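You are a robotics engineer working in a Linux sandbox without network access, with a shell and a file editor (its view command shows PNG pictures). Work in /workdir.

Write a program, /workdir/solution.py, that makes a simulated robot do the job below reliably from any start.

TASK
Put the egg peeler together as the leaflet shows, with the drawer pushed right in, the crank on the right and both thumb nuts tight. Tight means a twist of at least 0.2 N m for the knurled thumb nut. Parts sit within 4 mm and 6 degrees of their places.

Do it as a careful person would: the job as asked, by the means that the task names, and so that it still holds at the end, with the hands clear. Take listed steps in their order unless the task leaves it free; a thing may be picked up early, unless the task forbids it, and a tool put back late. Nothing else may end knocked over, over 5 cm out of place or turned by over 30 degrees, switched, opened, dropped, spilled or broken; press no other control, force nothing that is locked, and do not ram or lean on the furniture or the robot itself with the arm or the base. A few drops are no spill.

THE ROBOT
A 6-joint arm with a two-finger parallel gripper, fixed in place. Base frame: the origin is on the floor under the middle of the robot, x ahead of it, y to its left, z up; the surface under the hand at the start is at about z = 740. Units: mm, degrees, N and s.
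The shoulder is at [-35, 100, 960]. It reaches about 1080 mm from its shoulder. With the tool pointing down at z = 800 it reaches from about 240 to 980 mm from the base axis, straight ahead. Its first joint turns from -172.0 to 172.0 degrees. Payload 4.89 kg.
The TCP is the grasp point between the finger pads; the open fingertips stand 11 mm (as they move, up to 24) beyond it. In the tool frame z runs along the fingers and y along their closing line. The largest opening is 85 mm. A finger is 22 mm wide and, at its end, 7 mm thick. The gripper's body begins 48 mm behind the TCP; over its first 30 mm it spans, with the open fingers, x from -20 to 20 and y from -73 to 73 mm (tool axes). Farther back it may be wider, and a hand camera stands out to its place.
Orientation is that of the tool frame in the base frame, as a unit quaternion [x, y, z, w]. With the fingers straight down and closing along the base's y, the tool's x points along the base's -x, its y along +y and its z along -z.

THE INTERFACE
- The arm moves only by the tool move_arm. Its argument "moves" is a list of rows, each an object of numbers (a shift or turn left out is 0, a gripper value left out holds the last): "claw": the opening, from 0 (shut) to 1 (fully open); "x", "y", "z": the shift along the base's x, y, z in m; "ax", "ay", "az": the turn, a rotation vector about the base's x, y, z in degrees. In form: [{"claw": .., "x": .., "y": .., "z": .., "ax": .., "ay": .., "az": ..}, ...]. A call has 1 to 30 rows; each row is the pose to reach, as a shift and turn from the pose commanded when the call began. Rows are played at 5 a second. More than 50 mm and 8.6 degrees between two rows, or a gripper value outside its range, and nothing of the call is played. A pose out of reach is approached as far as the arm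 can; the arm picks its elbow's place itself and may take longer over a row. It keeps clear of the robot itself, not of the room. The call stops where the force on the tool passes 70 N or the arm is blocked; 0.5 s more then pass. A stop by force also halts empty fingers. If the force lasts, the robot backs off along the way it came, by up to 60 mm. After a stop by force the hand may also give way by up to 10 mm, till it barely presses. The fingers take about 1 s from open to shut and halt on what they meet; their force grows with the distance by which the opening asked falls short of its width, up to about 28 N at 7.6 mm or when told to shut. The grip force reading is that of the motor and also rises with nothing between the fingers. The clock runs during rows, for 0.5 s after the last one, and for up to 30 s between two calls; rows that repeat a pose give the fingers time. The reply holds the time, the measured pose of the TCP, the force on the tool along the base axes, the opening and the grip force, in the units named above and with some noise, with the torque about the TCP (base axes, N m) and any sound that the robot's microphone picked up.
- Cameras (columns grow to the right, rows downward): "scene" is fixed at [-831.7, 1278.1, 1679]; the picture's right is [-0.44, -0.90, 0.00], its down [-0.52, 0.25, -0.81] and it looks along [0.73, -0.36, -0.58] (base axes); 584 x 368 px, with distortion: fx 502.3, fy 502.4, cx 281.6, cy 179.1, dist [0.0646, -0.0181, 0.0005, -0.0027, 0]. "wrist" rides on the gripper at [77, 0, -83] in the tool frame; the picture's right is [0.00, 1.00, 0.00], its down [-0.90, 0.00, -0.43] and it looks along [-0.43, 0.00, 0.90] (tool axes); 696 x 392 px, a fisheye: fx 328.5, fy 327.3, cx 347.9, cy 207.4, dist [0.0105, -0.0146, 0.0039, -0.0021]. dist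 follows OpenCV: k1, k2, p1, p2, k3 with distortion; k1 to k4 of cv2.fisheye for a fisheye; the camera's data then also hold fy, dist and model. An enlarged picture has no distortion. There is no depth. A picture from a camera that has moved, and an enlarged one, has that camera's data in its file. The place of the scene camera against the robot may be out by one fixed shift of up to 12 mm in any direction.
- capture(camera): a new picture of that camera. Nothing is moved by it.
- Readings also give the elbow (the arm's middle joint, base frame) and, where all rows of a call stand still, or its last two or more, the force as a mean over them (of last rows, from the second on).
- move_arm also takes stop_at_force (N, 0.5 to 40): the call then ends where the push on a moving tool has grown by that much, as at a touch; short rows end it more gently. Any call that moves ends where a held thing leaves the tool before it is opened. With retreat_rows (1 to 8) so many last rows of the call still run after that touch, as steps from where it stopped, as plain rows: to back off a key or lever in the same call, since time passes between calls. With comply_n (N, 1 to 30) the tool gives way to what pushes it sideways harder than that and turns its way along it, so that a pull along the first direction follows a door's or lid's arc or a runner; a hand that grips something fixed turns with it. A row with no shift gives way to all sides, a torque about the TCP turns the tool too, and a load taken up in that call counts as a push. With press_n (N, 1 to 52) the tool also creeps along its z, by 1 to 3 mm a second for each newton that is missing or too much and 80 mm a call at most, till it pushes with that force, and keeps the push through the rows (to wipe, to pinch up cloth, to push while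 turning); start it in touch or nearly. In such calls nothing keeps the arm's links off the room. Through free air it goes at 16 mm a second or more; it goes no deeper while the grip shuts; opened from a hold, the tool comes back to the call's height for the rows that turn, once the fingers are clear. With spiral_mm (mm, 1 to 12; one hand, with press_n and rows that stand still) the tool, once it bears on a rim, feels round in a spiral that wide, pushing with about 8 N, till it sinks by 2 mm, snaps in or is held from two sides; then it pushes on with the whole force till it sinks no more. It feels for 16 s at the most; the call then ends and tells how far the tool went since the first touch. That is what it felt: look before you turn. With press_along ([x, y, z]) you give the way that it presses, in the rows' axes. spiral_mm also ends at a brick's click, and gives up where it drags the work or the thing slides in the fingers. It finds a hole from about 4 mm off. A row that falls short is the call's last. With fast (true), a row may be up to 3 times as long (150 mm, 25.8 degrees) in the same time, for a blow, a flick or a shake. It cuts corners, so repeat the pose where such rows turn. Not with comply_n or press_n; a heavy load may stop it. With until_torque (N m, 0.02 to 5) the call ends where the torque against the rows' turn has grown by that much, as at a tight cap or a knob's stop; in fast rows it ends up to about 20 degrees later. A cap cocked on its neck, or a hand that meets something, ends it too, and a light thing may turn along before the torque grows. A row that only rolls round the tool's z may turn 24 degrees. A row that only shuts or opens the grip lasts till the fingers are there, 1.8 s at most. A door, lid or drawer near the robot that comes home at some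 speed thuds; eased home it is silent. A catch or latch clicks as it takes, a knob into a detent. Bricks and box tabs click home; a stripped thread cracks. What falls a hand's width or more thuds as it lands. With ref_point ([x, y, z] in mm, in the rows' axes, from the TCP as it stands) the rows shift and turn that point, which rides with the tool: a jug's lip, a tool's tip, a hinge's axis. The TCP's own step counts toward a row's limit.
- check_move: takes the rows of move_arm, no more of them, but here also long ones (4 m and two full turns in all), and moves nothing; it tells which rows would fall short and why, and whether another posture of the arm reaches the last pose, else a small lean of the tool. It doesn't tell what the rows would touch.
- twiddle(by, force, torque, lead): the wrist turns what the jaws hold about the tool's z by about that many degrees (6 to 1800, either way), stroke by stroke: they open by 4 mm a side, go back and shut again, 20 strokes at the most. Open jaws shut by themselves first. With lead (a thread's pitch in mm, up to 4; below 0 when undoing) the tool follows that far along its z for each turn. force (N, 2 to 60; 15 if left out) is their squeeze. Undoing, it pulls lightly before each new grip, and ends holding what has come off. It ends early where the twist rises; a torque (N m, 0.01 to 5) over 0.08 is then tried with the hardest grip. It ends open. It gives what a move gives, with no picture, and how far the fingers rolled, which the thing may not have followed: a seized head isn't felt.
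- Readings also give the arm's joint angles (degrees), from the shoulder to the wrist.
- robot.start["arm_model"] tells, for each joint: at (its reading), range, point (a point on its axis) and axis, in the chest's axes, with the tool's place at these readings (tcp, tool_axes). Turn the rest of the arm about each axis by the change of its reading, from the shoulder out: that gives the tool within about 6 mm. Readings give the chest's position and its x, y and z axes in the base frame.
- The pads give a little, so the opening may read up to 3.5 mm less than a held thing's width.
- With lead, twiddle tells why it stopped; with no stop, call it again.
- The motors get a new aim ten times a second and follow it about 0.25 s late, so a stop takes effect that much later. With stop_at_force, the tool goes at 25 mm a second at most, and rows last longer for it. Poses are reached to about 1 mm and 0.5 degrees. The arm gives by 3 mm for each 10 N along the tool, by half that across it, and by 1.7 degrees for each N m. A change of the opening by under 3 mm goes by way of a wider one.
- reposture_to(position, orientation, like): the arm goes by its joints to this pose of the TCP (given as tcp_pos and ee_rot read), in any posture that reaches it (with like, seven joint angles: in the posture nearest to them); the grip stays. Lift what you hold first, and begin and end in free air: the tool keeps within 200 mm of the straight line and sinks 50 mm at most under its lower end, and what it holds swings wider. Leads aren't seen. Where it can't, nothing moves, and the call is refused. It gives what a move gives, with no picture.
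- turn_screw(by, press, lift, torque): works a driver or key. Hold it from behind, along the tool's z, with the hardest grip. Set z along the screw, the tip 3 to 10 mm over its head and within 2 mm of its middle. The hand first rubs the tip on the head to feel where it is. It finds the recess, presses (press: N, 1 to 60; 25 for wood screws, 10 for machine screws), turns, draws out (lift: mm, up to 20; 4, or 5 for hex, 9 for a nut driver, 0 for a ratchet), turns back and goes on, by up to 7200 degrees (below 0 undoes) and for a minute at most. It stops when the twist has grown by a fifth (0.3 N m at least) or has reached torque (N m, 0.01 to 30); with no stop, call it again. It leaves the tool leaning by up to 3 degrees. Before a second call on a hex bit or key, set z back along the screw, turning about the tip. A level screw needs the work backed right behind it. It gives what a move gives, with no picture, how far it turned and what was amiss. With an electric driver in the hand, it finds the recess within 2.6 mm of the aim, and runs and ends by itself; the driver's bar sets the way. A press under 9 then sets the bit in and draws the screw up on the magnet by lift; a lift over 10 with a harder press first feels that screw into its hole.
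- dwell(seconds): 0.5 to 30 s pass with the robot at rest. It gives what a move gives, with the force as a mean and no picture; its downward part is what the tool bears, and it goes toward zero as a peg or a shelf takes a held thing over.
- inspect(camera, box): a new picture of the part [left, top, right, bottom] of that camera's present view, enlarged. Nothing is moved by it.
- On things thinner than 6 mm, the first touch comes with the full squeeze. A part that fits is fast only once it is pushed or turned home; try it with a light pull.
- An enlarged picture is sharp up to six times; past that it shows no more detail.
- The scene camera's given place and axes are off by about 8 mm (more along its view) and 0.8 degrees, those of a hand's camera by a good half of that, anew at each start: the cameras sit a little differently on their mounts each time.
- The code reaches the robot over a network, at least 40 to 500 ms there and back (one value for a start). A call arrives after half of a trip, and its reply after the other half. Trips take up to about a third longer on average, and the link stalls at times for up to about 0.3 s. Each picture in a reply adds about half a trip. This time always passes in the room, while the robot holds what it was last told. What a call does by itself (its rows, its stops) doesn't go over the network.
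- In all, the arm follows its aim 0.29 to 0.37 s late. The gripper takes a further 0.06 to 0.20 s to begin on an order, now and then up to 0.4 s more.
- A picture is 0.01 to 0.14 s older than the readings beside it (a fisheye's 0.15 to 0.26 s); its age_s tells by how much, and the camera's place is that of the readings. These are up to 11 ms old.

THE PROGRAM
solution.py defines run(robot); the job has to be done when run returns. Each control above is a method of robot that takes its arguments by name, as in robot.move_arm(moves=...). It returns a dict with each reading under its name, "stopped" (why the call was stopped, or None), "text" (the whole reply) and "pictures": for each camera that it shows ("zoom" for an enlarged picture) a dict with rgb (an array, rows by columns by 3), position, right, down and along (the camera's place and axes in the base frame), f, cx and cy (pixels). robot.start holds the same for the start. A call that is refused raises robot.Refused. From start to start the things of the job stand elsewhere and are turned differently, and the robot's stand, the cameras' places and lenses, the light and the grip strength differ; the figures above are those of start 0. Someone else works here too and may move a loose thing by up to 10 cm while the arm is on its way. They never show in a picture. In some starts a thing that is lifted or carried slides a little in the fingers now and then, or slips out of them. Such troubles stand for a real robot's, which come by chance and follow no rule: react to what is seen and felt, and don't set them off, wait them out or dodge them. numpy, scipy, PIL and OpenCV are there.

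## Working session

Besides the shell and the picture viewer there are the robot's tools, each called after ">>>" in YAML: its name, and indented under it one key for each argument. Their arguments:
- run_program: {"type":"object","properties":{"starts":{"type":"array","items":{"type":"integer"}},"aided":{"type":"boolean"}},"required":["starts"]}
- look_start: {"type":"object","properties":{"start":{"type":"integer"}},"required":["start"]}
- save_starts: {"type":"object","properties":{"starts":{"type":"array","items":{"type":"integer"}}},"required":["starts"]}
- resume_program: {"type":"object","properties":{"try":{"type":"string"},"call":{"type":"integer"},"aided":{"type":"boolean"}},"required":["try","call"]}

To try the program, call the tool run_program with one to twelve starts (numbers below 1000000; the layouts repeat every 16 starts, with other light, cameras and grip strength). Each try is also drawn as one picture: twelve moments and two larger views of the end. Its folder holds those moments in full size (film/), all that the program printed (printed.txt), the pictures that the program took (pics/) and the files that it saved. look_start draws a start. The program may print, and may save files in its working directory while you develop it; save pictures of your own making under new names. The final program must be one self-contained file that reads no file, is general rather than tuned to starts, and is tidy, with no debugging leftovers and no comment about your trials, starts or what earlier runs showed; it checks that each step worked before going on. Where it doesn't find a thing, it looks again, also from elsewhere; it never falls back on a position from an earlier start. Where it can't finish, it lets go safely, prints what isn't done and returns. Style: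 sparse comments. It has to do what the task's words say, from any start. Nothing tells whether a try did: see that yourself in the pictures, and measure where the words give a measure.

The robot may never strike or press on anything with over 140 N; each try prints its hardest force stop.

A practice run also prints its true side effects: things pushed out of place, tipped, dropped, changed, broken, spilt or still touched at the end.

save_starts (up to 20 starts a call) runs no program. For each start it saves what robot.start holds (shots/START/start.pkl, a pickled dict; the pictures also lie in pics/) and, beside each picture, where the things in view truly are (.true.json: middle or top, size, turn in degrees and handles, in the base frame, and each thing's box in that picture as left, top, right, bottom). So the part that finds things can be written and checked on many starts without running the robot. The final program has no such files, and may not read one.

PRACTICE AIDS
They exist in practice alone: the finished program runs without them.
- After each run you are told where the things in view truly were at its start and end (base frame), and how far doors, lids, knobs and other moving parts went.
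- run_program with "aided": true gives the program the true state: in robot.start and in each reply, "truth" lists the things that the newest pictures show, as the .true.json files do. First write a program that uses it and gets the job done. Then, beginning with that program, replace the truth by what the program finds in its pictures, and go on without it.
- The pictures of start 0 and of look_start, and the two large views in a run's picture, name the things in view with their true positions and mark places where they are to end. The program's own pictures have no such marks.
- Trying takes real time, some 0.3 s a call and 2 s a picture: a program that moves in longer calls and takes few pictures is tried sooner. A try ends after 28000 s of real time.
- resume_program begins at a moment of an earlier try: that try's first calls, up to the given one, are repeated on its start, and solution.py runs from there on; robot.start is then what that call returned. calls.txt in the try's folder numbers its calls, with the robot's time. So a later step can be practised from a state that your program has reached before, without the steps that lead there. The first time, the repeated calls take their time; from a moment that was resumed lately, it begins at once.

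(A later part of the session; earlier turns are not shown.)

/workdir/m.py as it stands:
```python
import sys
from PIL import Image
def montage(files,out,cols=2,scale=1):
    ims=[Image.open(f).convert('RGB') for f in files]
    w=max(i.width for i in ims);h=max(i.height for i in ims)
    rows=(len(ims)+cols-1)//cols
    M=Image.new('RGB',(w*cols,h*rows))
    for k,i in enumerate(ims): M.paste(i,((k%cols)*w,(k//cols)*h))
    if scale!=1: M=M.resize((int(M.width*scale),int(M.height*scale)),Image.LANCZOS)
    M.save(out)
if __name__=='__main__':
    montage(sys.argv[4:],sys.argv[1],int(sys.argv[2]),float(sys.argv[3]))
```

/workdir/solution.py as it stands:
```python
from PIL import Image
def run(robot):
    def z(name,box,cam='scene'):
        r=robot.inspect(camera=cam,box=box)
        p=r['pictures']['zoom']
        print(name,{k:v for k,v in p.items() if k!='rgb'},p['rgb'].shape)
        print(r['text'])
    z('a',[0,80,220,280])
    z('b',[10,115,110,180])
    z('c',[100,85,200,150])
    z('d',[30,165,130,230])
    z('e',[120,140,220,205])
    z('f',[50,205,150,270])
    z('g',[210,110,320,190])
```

View /workdir/v/a.png

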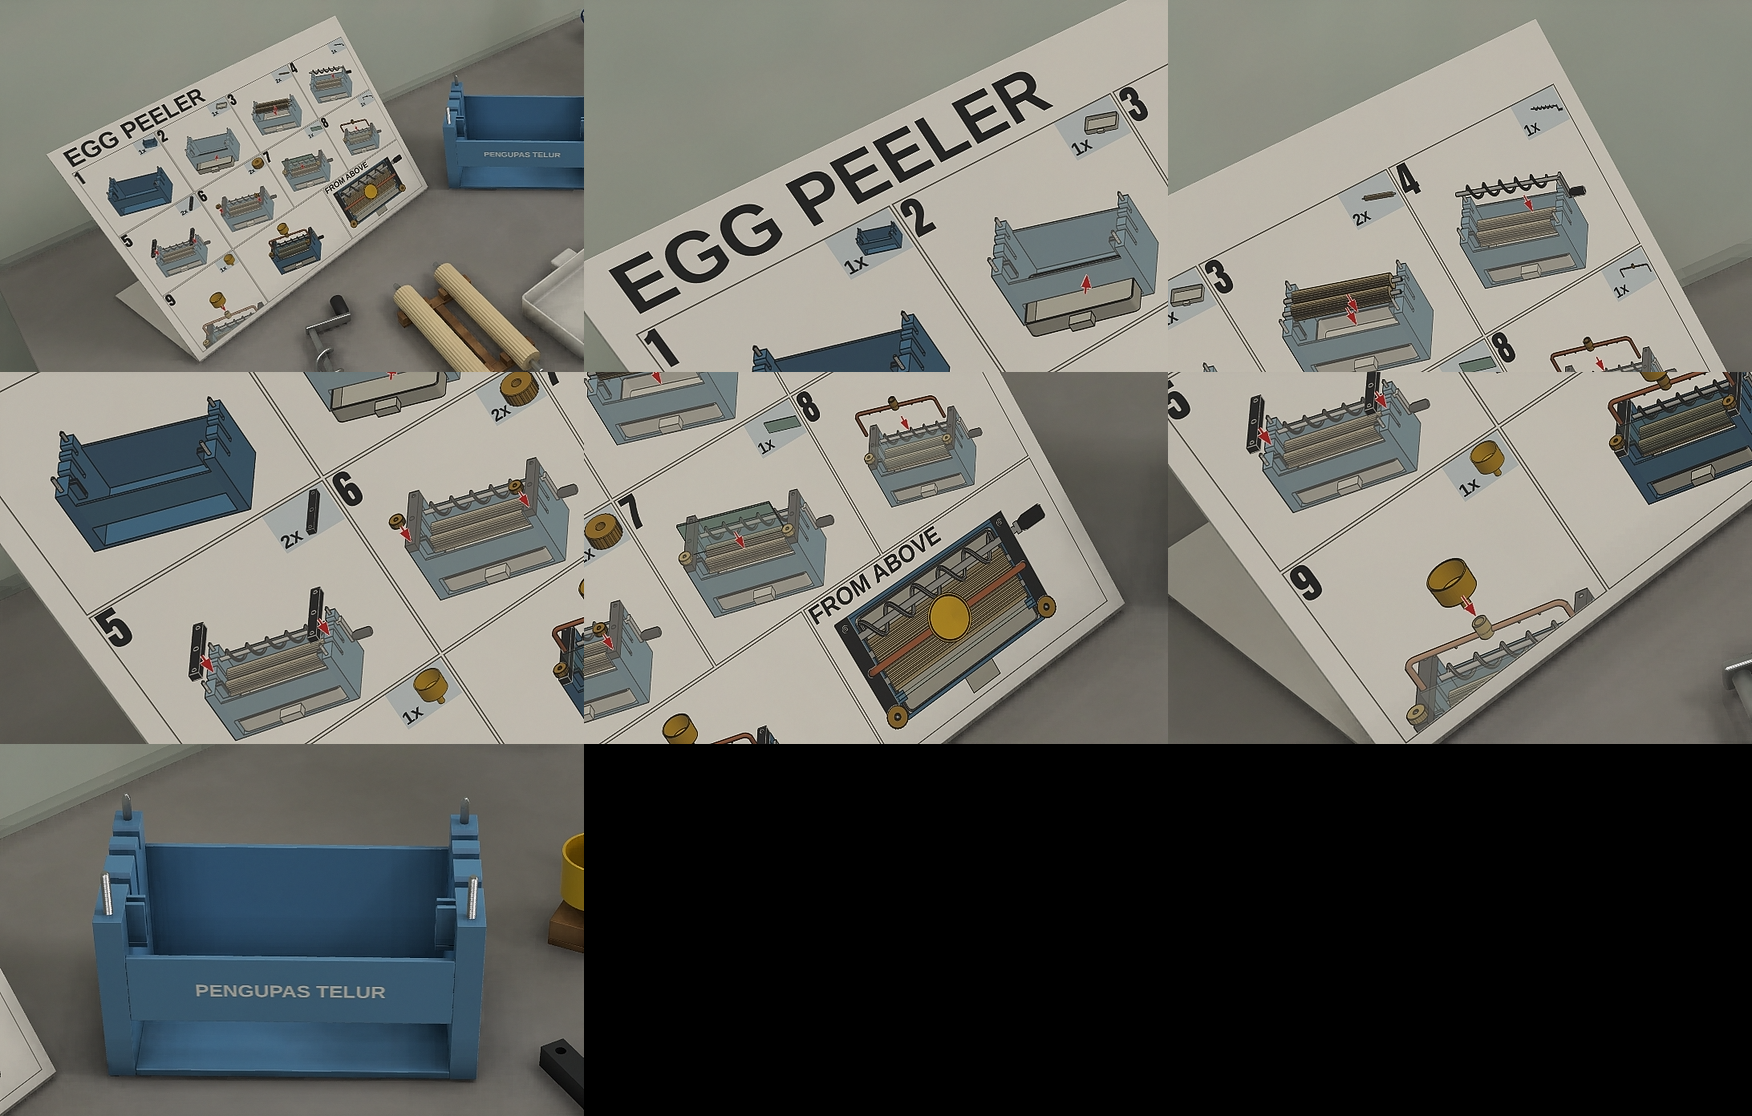

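View /workdir/runs/002_start6/film.png

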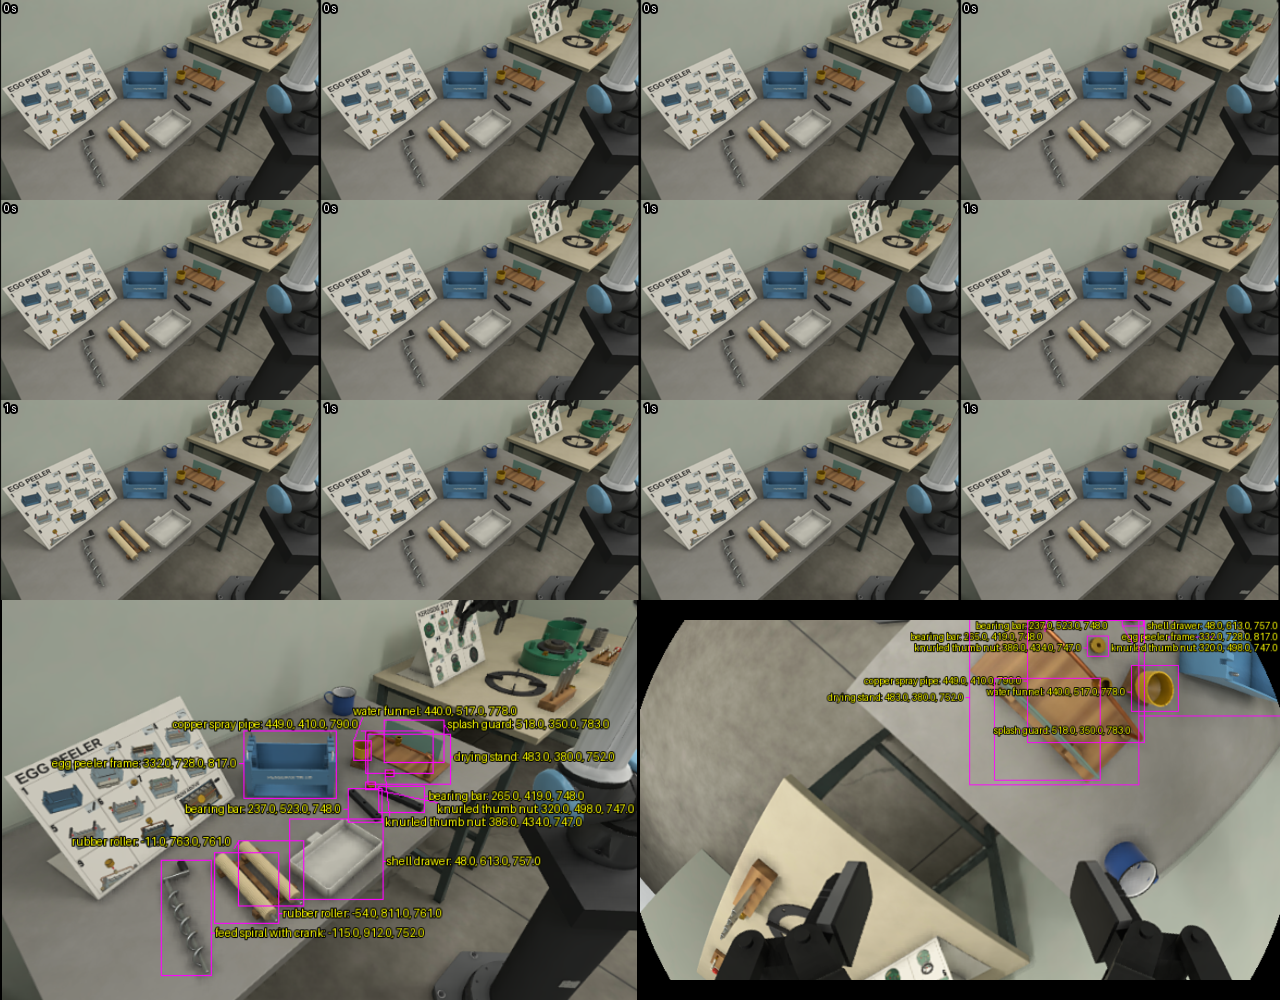

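```bash
cd /workdir; cat > xlib.py <<'E'
import numpy as np, pickle
from scipy.spatial.transform import Rotation as Rot
def down(yaw, tilt=0, roll=0):
    # yaw: direction in which the camera looks (tool -x)
    return Rot.from_euler('z',yaw,degrees=True)*Rot.from_euler('y',-tilt,degrees=True)*Rot.from_euler('x',roll,degrees=True)*Rot.from_quat([0,1,0,0])
class A:
    def __init__(s,robot):
        s.r=robot; s.last=robot.start; s.log=[]
    @property
    def p(s): return np.array(s.last['tcp_pos'])
    @property
    def R(s): return Rot.from_quat(s.last['ee_rot'])
    def go(s,p,R=None,claw=None,step=40,astep=8,**k):
        p=np.array(p,float); R=R or s.R
        for _ in range(5):
            d=p-s.p; rv=(R*s.R.inv()).as_rotvec(degrees=True)
            n=int(max(1,np.ceil(np.linalg.norm(d)/step),np.ceil(np.linalg.norm(rv)/astep)))
            rows=[]
            for i in range(1,min(n,28)+1):
                f=i/n
                row=dict(x=d[0]*f/1e3,y=d[1]*f/1e3,z=d[2]*f/1e3,ax=rv[0]*f,ay=rv[1]*f,az=rv[2]*f)
                if claw is not None: row['claw']=claw
                rows.append({a:float(b) for a,b in row.items()})
            rows+= [rows[-1]]*2
            s.last=s.r.move_arm(moves=rows,**k)
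            if s.last['stopped']: print('STOP',s.last['text']); break
            if n<=28: break
        return s.last
    def look(s,tgt,dist,yaw,tilt=0):
        R=down(yaw,tilt)
        al=R.apply([-0.43,0,0.903]); c=np.array(tgt)-al*dist
        return s.go(c-R.apply([77,0,-83]),R)
    def shot(s,name,box=None,cam='wrist'):
        r=s.r.inspect(camera=cam,box=box) if box is not None else s.r.capture(camera=cam)
        p=list(r['pictures'].values())[0]
        s.log.append((name,p,dict(s.last,pictures=None)))
        return p
    def save(s,f='log.pkl'):
        pickle.dump(s.log,open(f,'wb'))
E
cat xlib.py > solution.py; cat >> solution.py <<'E'
def run(robot):
    print(robot.start['truth'])
    a=A(robot)
    r=a.go(a.p+[0,0,20])
    print({k:v for k,v in r.items() if k not in('pictures',)}); print(r['pictures'].keys())
    r=robot.capture(camera='wrist')
    print({k:v for k,v in r.items() if k not in('pictures',)}); print(r['pictures'].keys())
    print([x for x in dir(robot)])
    a.go([200,600,1100],down(90))
    a.shot('w')
    a.go([100,850,1050],down(70,25))
    print(a.last['text'])
    a.shot('w')
    for y in (60,150):
      for x in (200,300,400):
        a.shot('z',[x,y,x+150,y+90])
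    a.save()
E
```

```text
(no output)
```

>>> run_program:
  starts: [6]
  aided: true

```text
start 6: the program ran to its end; ended at 8 s after 12 calls; force stops 0; side effects: none; picture: runs/003_start6/film.png
truly, at the start (base frame, mm): egg peeler frame middle [332.0, 728.0, 817.0], turned -89.0 degrees; shell drawer middle [48.0, 613.0, 757.0], turned 138.0 degrees; rubber roller middle [-54.0, 811.0, 761.0], turned 42.0 degrees; rubber roller middle [-11.0, 763.0, 761.0], turned 42.0 degrees; feed spiral with crank middle [-115.0, 912.0, 752.0], turned 33.0 degrees; bearing bar middle [237.0, 523.0, 748.0], turned -59.0 degrees; bearing bar middle [265.0, 419.0, 748.0], turned -36.0 degrees; copper spray pipe middle [449.0, 410.0, 790.0], turned 49.0 degrees; water funnel middle [440.0, 517.0, 778.0], turned -24.0 degrees; splash guard middle [518.0, 350.0, 783.0], turned 49.0 degrees; knurled thumb nut middle [320.0, 498.0, 747.0], turned -38.0 degrees; knurled thumb nut middle [386.0, 434.0, 747.0], turned -64.0 degrees; drying stand middle [483.0, 380.0, 752.0], turned -41.0 degrees
truly, at the end (base frame, mm): egg peeler frame middle [332.0, 728.0, 817.0], turned -89.0 degrees; shell drawer middle [48.0, 613.0, 757.0], turned 138.0 degrees; rubber roller middle [-54.0, 811.0, 761.0], turned 42.0 degrees; rubber roller middle [-11.0, 763.0, 761.0], turned 42.0 degrees; feed spiral with crank middle [-115.0, 912.0, 752.0], turned 33.0 degrees; bearing bar middle [237.0, 523.0, 748.0], turned -59.0 degrees; bearing bar middle [265.0, 419.0, 748.0], turned -36.0 degrees; copper spray pipe middle [449.0, 410.0, 790.0], turned 49.0 degrees; water funnel middle [440.0, 517.0, 778.0], turned -24.0 degrees; splash guard middle [518.0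, 350.0, 783.0], turned 49.0 degrees; knurled thumb nut middle [320.0, 498.0, 747.0], turned -38.0 degrees; knurled thumb nut middle [386.0, 434.0, 747.0], turned -64.0 degrees; leaflet middle [142.0, 1079.0, 873.0], turned -34.0 degrees; roller rest middle [-32.0, 787.0, 749.0], turned -48.0 degrees
bber roller', 'centre': [-54.0, 811.0, 761.0], 'size': [238.0, 29.0, 29.0], 'yaw': 42.0, 'tilt': 0, 'foot_top_z': [746.0, 775.0]}, {'name': 'rubber roller', 'centre': [-11.0, 763.0, 761.0], 'size': [238.0, 29.0, 29.0], 'yaw': 42.0, 'tilt': 0, 'foot_top_z': [746.0, 775.0]}, {'name': 'feed spiral with crank', 'centre': [-115.0, 912.0, 752.0], 'size': [288.0, 30.0, 69.0], 'yaw': 33.0, 'tilt': 82, 'foot_top_z': [733.0, 772.0]}, {'name': 'bearing bar', 'centre': [237.0, 523.0, 748.0], 'size': [18.0, 130.0, 16.0], 'yaw': -59.0, 'tilt': 0, 'foot_top_z': [740.0, 756.0]}, {'name': 'bearing bar', 'centre': [265.0, 419.0, 748.0], 'size': [18.0, 130.0, 16.0], 'yaw': -36.0, 'tilt': 0, 'foot_top_z': [740.0, 756.0]}, {'name': 'copper spray pipe', 'centre': [449.0, 410.0, 790.0], 'size': [235.0, 20.0, 89.0], 'yaw': 49.0, 'tilt': 0, 'foot_top_z': [746.0, 835.0]}, {'name': 'water funnel', 'centre': [440.0, 517.0, 778.0], 'size': [53.0, 53.0, 66.0], 'yaw': -24.0, 'tilt': 0, 'foot_top_z': [745.0, 811.0]}, {'name': 'splash guard', 'centre': [518.0, 350.0, 783.0], 'size': [200.0, 4.0, 75.0], 'yaw': 49.0, 'tilt': 0, 'foot_top_z': [746.0, 821.0]}, {'name': 'knurled thumb nut', 'centre': [320.0, 498.0, 747.0], 'size': [25.0, 24.0, 15.0], 'yaw': -38.0, 'tilt': 0, 'foot_top_z': [740.0, 755.0]}, {'name': 'knurled thumb nut', 'centre': [386.0, 434.0, 747.0], 'size': [25.0, 24.0, 15.0], 'yaw': -64.0, 'tilt': 0, 'foot_top_z': [740.0, 755.0]}, {'name': 'drying stand', 'centre': [483.0, 380.0, 752.0], 'size':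 [125.0, 270.0, 24.0], 'yaw': -41.0, 'tilt': 0, 'foot_top_z': [740.0, 764.0]}]}
dict_keys(['wrist'])
['Refused', '__class__', '__delattr__', '__dict__', '__dir__', '__doc__', '__eq__', '__firstlineno__', '__format__', '__ge__', '__getattr__', '__getattribute__', '__getstate__', '__gt__', '__hash__', '__init__', '__init_subclass__', '__le__', '__lt__', '__module__', '__ne__', '__new__', '__reduce__', '__reduce_ex__', '__repr__', '__setattr__', '__sizeof__', '__static_attributes__', '__str__', '__subclasshook__', '__weakref__', '_answer', '_n', 'start']
t: 7.5
tcp_pos: [100.4, 849.1, 1049.1]
ee_rot: [-0.56, 0.8, 0.127, 0.176]
ft_force: [-0.2, -0.1, -0.6]
mean force: [-0.07, 0.78, 0.1]
ft_torque: [0.0, 0.0, 0.0]
finger_gap: 85.1
finger_force: 0.0
joint angles: [79.3, 38.3, 0.0, 61.6, 124.7, 93.7, 8.5]
elbow: [102.0, 261.1, 1292.6]
joints allow a turn about the tool's z of: [160.0, -180.0]
chest position: [-0.0, -0.1, 959.9]
chest axes: [[1.0, 0.0, 0.0], [0.0, 1.0, 0.0], [0.0, 0.0, 1.0]]
```

```bash
cd /workdir; R=runs/003_start6; ls $R $R/pics; cut -c1-900 $R/printed.txt; cat $R/calls.txt | cut -c1-200;  python3 m.py v/a.png 3 0.9 $R/pics/00[1-9]*.png $R/pics/01*.png
```

```text
runs/003_start6:
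calls.txt
film
film.png
log.pkl
pics
printed.txt
solution.py

runs/003_start6/pics:
000_scene.json
000_scene.png
000_wrist.json
000_wrist.png
002_wrist.json
002_wrist.png
005_wrist.json
005_wrist.png
007_wrist.json
007_wrist.png
008_zoom.json
008_zoom.png
009_zoom.json
009_zoom.png
010_zoom.json
010_zoom.png
011_zoom.json
011_zoom.png
012_zoom.json
012_zoom.png
013_zoom.json
013_zoom.png
[{'name': 'egg peeler frame', 'centre': [332.0, 728.0, 817.0], 'size': [242.0, 130.0, 155.0], 'yaw': -89.0, 'tilt': 0, 'foot_top_z': [740.0, 895.0]}, {'name': 'shell drawer', 'centre': [48.0, 613.0, 757.0], 'size': [200.0, 144.0, 34.0], 'yaw': 138.0, 'tilt': 0, 'foot_top_z': [740.0, 774.0]}, {'name': 'rubber roller', 'centre': [-54.0, 811.0, 761.0], 'size': [238.0, 29.0, 29.0], 'yaw': 42.0, 'tilt': 0, 'foot_top_z': [746.0, 775.0]}, {'name': 'rubber roller', 'centre': [-11.0, 763.0, 761.0], 'size': [238.0, 29.0, 29.0], 'yaw': 42.0, 'tilt': 0, 'foot_top_z': [746.0, 775.0]}, {'name': 'feed spiral with crank', 'centre': [-115.0, 912.0, 752.0], 'size': [288.0, 30.0, 69.0], 'yaw': 33.0, 'tilt': 82, 'foot_top_z': [733.0, 772.0]}, {'name': 'bearing bar', 'centre': [237.0, 523.0, 748.0], 'size': [18.0, 130.0, 16.0], 'yaw': -59.0, 'tilt': 0, 'foot_top_z': [740.0, 756.0]}, {'name': 'bearing bar', '
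{'stopped': None, 'text': "t: 1.3\ntcp_pos: [528.4, 228.5, 1141.2]\nee_rot: [0.0, 1.0, 0.0, 0.0]\nft_force: [1.1, 0.9, 0.0]\nmean force: [-0.17, -0.11, 0.13]\nft_torque: [-0.04, -0.01, -0.01]\nfinger_gap: 85.1\nfinger_force: 0.1\njoint angles: [11.1, 1.5, 0.0, 88.7, 90.3, 90.0, 11.1]\nelbow: [70.1, 6.0, 1385.4]\njoints allow a turn about the tool's z of: [160.0, -180.0]\nchest position: [-0.0, -0.1, 959.9]\nchest axes: [[1.0, 0.0, 0.0], [0.0, 1.0, 0.0], [0.0, 0.0, 1.0]]", 't': 1.3, 'tcp_pos': [528.4, 228.5, 1141.2], 'ee_rot': [0.0, 1.0, 0.0, 0.0], 'ft_force': [1.1, 0.9, 0.0], 'mean force': [-0.17, -0.11, 0.13], 'ft_torque': [-0.04, -0.01, -0.01], 'finger_gap': 85.1, 'finger_force': 0.1, 'joint angles': [11.1, 1.5, 0.0, 88.7, 90.3, 90.0, 11.1], 'elbow': [70.1, 6.0, 1385.4], "joints allow a turn about the tool's z of": [160.0, -180.0], 'chest position': [-0.0, -0.1, 959.9], 'chest axes': [
dict_keys([])
{'stopped': None, 'text': 'taken', 'taken': '', 'truth': [{'name': 'egg peeler frame', 'centre': [332.0, 728.0, 817.0], 'size': [242.0, 130.0, 155.0], 'yaw': -89.0, 'tilt': 0, 'foot_top_z': [740.0, 895.0]}, {'name': 'shell drawer', 'centre': [48.0, 613.0, 757.0], 'size': [200.0, 144.0, 34.0], 'yaw': 138.0, 'tilt': 0, 'foot_top_z': [740.0, 774.0]}, {'name': 'rubber roller', 'centre': [-54.0, 811.0, 761.0], 'size': [238.0, 29.0, 29.0], 'yaw': 42.0, 'tilt': 0, 'foot_top_z': [746.0, 775.0]}, {'name': 'rubber roller', 'centre': [-11.0, 763.0, 761.0], 'size': [238.0, 29.0, 29.0], 'yaw': 42.0, 'tilt': 0, 'foot_top_z': [746.0, 775.0]}, {'name': 'feed spiral with crank', 'centre': [-115.0, 912.0, 752.0], 'size': [288.0, 30.0, 69.0], 'yaw': 33.0, 'tilt': 82, 'foot_top_z': [733.0, 772.0]}, {'name': 'bearing bar', 'centre': [237.0, 523.0, 748.0], 'size': [18.0, 130.0, 16.0], 'yaw': -59.0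, 'tilt': 0,
dict_keys(['wrist'])
['Refused', '__class__', '__delattr__', '__dict__', '__dir__', '__doc__', '__eq__', '__firstlineno__', '__format__', '__ge__', '__getattr__', '__getattribute__', '__getstate__', '__gt__', '__hash__', '__init__', '__init_subclass__', '__le__', '__lt__', '__module__', '__ne__', '__new__', '__reduce__', '__reduce_ex__', '__repr__', '__setattr__', '__sizeof__', '__static_attributes__', '__str__', '__subclasshook__', '__weakref__', '_answer', '_n', 'start']
t: 7.5
tcp_pos: [100.4, 849.1, 1049.1]
ee_rot: [-0.56, 0.8, 0.127, 0.176]
ft_force: [-0.2, -0.1, -0.6]
mean force: [-0.07, 0.78, 0.1]
ft_torque: [0.0, 0.0, 0.0]
finger_gap: 85.1
finger_force: 0.0
joint angles: [79.3, 38.3, 0.0, 61.6, 124.7, 93.7, 8.5]
elbow: [102.0, 261.1, 1292.6]
joints allow a turn about the tool's z of: [160.0, -180.0]
chest position: [-0.0, -0.1, 959.9]
chest axes: [[1.0, 0.0, 0.0], [0.0, 1.0, 0.0], [0.0, 0.0, 1.0]]
1 1.3 s move_arm
2 1.3 s capture
3 5.0 s move_arm
4 5.1 s capture
5 7.5 s move_arm
6 7.6 s capture
7 7.7 s inspect
8 7.8 s inspect
9 7.8 s inspect
10 7.9 s inspect
11 8.0 s inspect
12 8.1 s inspect
```

View /workdir/v/a.png

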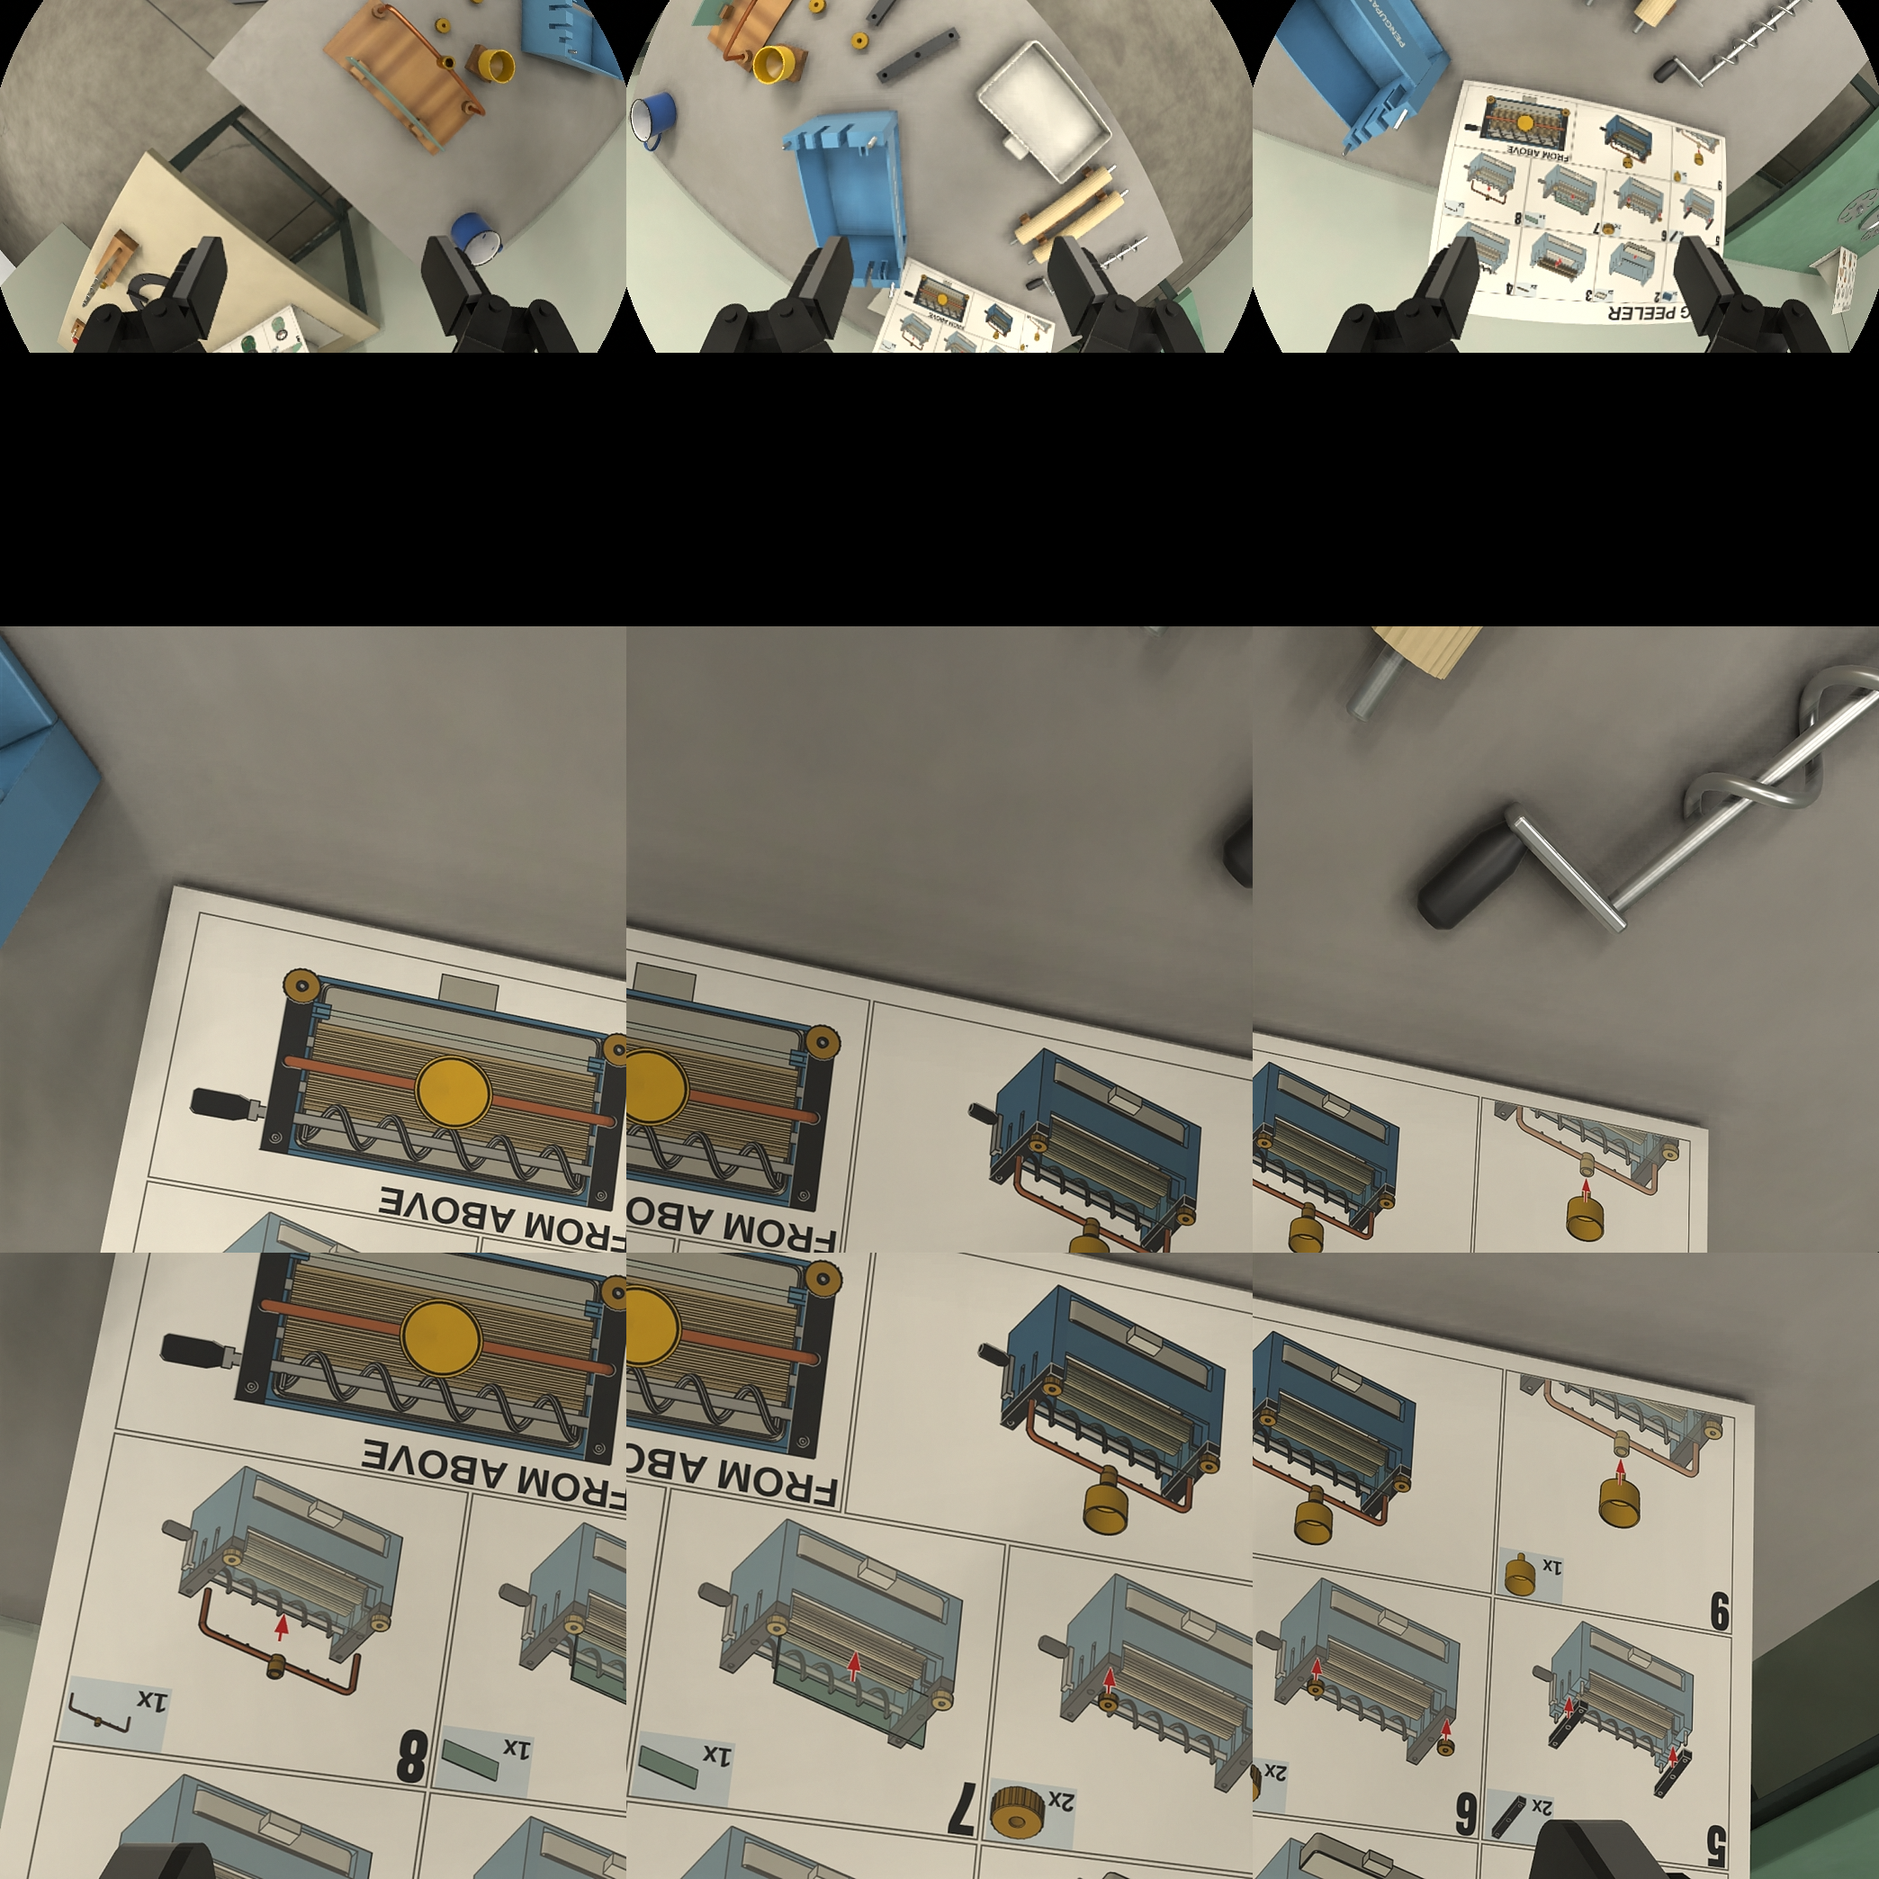

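```bash
cd /workdir; R=runs/003_start6; cat $R/pics/007_wrist.json; echo; cat $R/pics/008_zoom.json; echo;  cat $R/pics/013_zoom.json; echo
cat >> xlib.py <<'E'
    def zoomat(s,name,tgt,half):
        R=s.R; c=s.p+R.apply([77,0,-83]); d=R.inv().apply(np.array(tgt)-c)
        v=np.array([d[1],d@[-.9025,0,-.4308],d@[-.4308,0,.9025]])
        th=np.arccos(v[2]/np.linalg.norm(v)); u=v[:2]/max(1e-9,np.linalg.norm(v[:2]))*th*328+[348,207]
        h=np.arctan(half/np.linalg.norm(v))*328
        return s.shot(name,[int(max(0,u[0]-h)),int(max(0,u[1]-h)),int(min(696,u[0]+h)),int(min(392,u[1]+h))])
E
cat xlib.py > solution.py; cat >> solution.py <<'E'
def run(robot):
    a=A(robot)
    T={}
    for t in robot.start['truth']: T.setdefault(t['name'],t)
    F=np.array(T['egg peeler frame']['centre']); fy=T['egg peeler frame']['yaw']
    Rf=Rot.from_euler('z',fy,degrees=True)
    def fp(x,y,z): return Rf.apply([x,y,0])+[F[0],F[1],740+z]
    a.go(a.p+[0,0,20])
    # (yaw, tilt): tilt 25.5 looks straight down
    for yaw,tilt in [(0,25.5),(0,-10),(0,55),(90,25.5),(90,-10),(90,55),(45,0),(135,0),(180,-10),(180,25.5)]:
        a.go([a.p[0],a.p[1],1080])
        a.look(fp(0,0,110),330,yaw,tilt)
        print(yaw,tilt,a.last['tcp_pos'],a.last['joint angles'])
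        a.shot('full')
        a.zoomat('frame',fp(0,0,100),150)
        a.zoomat('L',fp(-110,0,120),75)
        a.zoomat('R',fp(110,0,120),75)
    a.save()
E
```

```text
{"position": [64.0, 751.1, 1091.1], "right": [-0.9394, 0.3429, 0.0043], "down": [0.2214, 0.5968, 0.7713], "along": [0.2619, 0.7255, -0.6365], "f": 328.5, "cx": 347.9, "cy": 207.4, "fy": 327.3, "dist": [0.0105, -0.0146, 0.0039, -0.0021], "model": "fisheye", "age_s": 0.199}
{"position": [63.9, 751.1, 1091.1], "right": [-0.9394, 0.3428, 0.0043], "down": [0.2213, 0.5967, 0.7714], "along": [0.2619, 0.7256, -0.6364], "f": 1318.0, "cx": 687.0, "cy": 808.0, "age_s": 0.179}
{"position": [64.0, 751.0, 1091.2], "right": [-0.9394, 0.3428, 0.0042], "down": [0.2212, 0.5966, 0.7714], "along": [0.262, 0.7257, -0.6363], "f": 1257.4, "cx": -201.3, "cy": 403.8, "age_s": 0.185}
```

>>> run_program:
  starts: [6]
  aided: true

```text
start 6: the program ran to its end; ended at 47 s after 61 calls; force stops 0; side effects: none; picture: runs/004_start6/film.png
truly, at the start (base frame, mm): egg peeler frame middle [332.0, 728.0, 817.0], turned -89.0 degrees; shell drawer middle [48.0, 613.0, 757.0], turned 138.0 degrees; rubber roller middle [-54.0, 811.0, 761.0], turned 42.0 degrees; rubber roller middle [-11.0, 763.0, 761.0], turned 42.0 degrees; feed spiral with crank middle [-115.0, 912.0, 752.0], turned 33.0 degrees; bearing bar middle [237.0, 523.0, 748.0], turned -59.0 degrees; bearing bar middle [265.0, 419.0, 748.0], turned -36.0 degrees; copper spray pipe middle [449.0, 410.0, 790.0], turned 49.0 degrees; water funnel middle [440.0, 517.0, 778.0], turned -24.0 degrees; splash guard middle [518.0, 350.0, 783.0], turned 49.0 degrees; knurled thumb nut middle [320.0, 498.0, 747.0], turned -38.0 degrees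; knurled thumb nut middle [386.0, 434.0, 747.0], turned -64.0 degrees; drying stand middle [483.0, 380.0, 752.0], turned -41.0 degrees
truly, at the end (base frame, mm): egg peeler frame middle [332.0, 728.0, 817.0], turned -89.0 degrees; shell drawer middle [48.0, 613.0, 757.0], turned 138.0 degrees; rubber roller middle [-54.0, 811.0, 761.0], turned 42.0 degrees; rubber roller middle [-11.0, 763.0, 761.0], turned 42.0 degrees; feed spiral with crank middle [-115.0, 912.0, 752.0], turned 33.0 degrees; bearing bar middle [237.0, 523.0, 748.0], turned -59.0 degrees; bearing bar middle [265.0, 419.0, 748.0], turned -36.0 degrees; copper spray pipe middle [449.0, 410.0, 790.0], turned 49.0 degrees; water funnel middle [440.0, 517.0, 778.0], turned -24.0 degrees; splash guard middle [518.0, 350.0, 783.0], turned 49.0 degrees; knurled thumb nut middle [320.0, 498.0, 747.0], turned -38.0 degrees; knurled thumb nut middle [386.0, 434.0, 747.0], turned -64.0 degrees; funnel block middle [440.0, 517.0, 750.0], turned -24.0 degrees
0 25.5 [181.4, 729.4, 1015.7] [78.1, 33.7, 0.0, 69.5, 108.8, 115.0, 77.0]
0 -10 [305.7, 728.3, 1073.6] [58.6, 41.6, 0.0, 42.0, 78.4, 81.5, 58.2]
0 55 [118.6, 728.3, 920.3] [90.4, 43.9, 0.0, 77.9, 121.6, 144.9, 90.2]
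90 25.5 [332.5, 577.8, 1016.3] [45.9, 11.4, 0.0, 105.0, 135.4, 72.7, -41.3]
90 -10 [331.3, 701.8, 1073.0] [60.2, 43.7, 0.0, 37.6, 72.6, 95.0, -29.3]
90 55 [332.8, 515.0, 919.7] [30.6, 21.1, 0.0, 134.5, 191.7, 45.0, -44.0]
45 0 [285.3, 681.5, 1064.2] [60.9, 30.3, 0.0, 62.6, 92.7, 90.0, 15.7]
135 0 [377.7, 682.6, 1065.4] [54.8, 35.9, 0.0, 53.7, 89.5, 89.8, -80.1]
180 -10 [358.9, 727.4, 1073.6] [60.5, 39.1, 0.0, 48.8, 93.0, 98.5, -119.8]
180 25.5 [451.1, 727.6, 1031.2] [48.8, 65.7, 0.0, 2.2, 57.2, 77.7, -132.5]
```

```bash
cd /workdir; cat > lg.py <<'E'
import pickle,sys,numpy as np
from PIL import Image
def load(run): return pickle.load(open(f'{run}/log.pkl','rb'))
def mont(ims,out,cols=3,scale=1):
    ims=[Image.fromarray(np.ascontiguousarray(i)) for i in ims]
    w=max(i.width for i in ims);h=max(i.height for i in ims)
    rows=(len(ims)+cols-1)//cols
    M=Image.new('RGB',(w*cols,h*rows))
    for k,i in enumerate(ims): M.paste(i,((k%cols)*w,(k//cols)*h))
    if scale!=1: M=M.resize((int(M.width*scale),int(M.height*scale)),Image.LANCZOS)
    M.save(out)
E
python3 -c "
from lg import *
L=load('runs/004_start6')
print([(i,l[0],l[1]['rgb'].shape,l[1]['f']) for i,l in enumerate(L)])
mont([L[i][1]['rgb'] for i in (1,2,3,9,14,22)],'v/a.png',3,0.9)
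"
```

```text
[(0, 'full', (392, 696, 3), 328.5), (1, 'frame', (696, 696, 3), 727.0), (2, 'L', (696, 696, 3), 1373.7), (3, 'R', (696, 696, 3), 1387.2), (4, 'full', (392, 696, 3), 328.5), (5, 'frame', (696, 696, 3), 740.4), (6, 'L', (696, 696, 3), 1375.0), (7, 'R', (696, 696, 3), 1378.6), (8, 'full', (392, 696, 3), 328.5), (9, 'frame', (696, 696, 3), 714.6), (10, 'L', (696, 696, 3), 1398.5), (11, 'R', (696, 696, 3), 1409.8), (12, 'full', (392, 696, 3), 328.5), (13, 'frame', (696, 696, 3), 722.9), (14, 'L', (696, 696, 3), 1843.6), (15, 'R', (696, 696, 3), 1020.9), (16, 'full', (392, 696, 3), 328.5), (17, 'frame', (696, 696, 3), 737.3), (18, 'L', (696, 696, 3), 1513.9), (19, 'R', (696, 696, 3), 1225.7), (20, 'full', (392, 696, 3), 328.5), (21, 'frame', (696, 696, 3), 714.6), (22, 'L', (696, 696, 3), 1989.5), (23, 'R', (696, 696, 3), 976.1), (24, 'full', (392, 696, 3), 328.5), (25, 'frame', (696, 696, 3), 735.1), (26, 'L', (696, 696, 3), 1533.3), (27, 'R', (696, 696, 3), 1210.5), (28, 'full', (392, 696, 3), 328.5), (29, 'frame', (696, 696, 3), 735.1), (30, 'L', (696, 696, 3), 1553.2), (31, 'R', (696, 696, 3), 1212.3), (32, 'full', (392, 696, 3), 328.5), (33, 'frame', (696, 696, 3), 737.3), (34, 'L', (696, 696, 3), 1370.1), (35, 'R', (696, 696, 3), 1375.0), (36, 'full', (392, 696, 3), 328.5), (37, 'frame', (696, 696, 3), 712.7), (38, 'L', (696, 696, 3), 1350.0), (39, 'R', (696, 696, 3), 1331.5)]
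```

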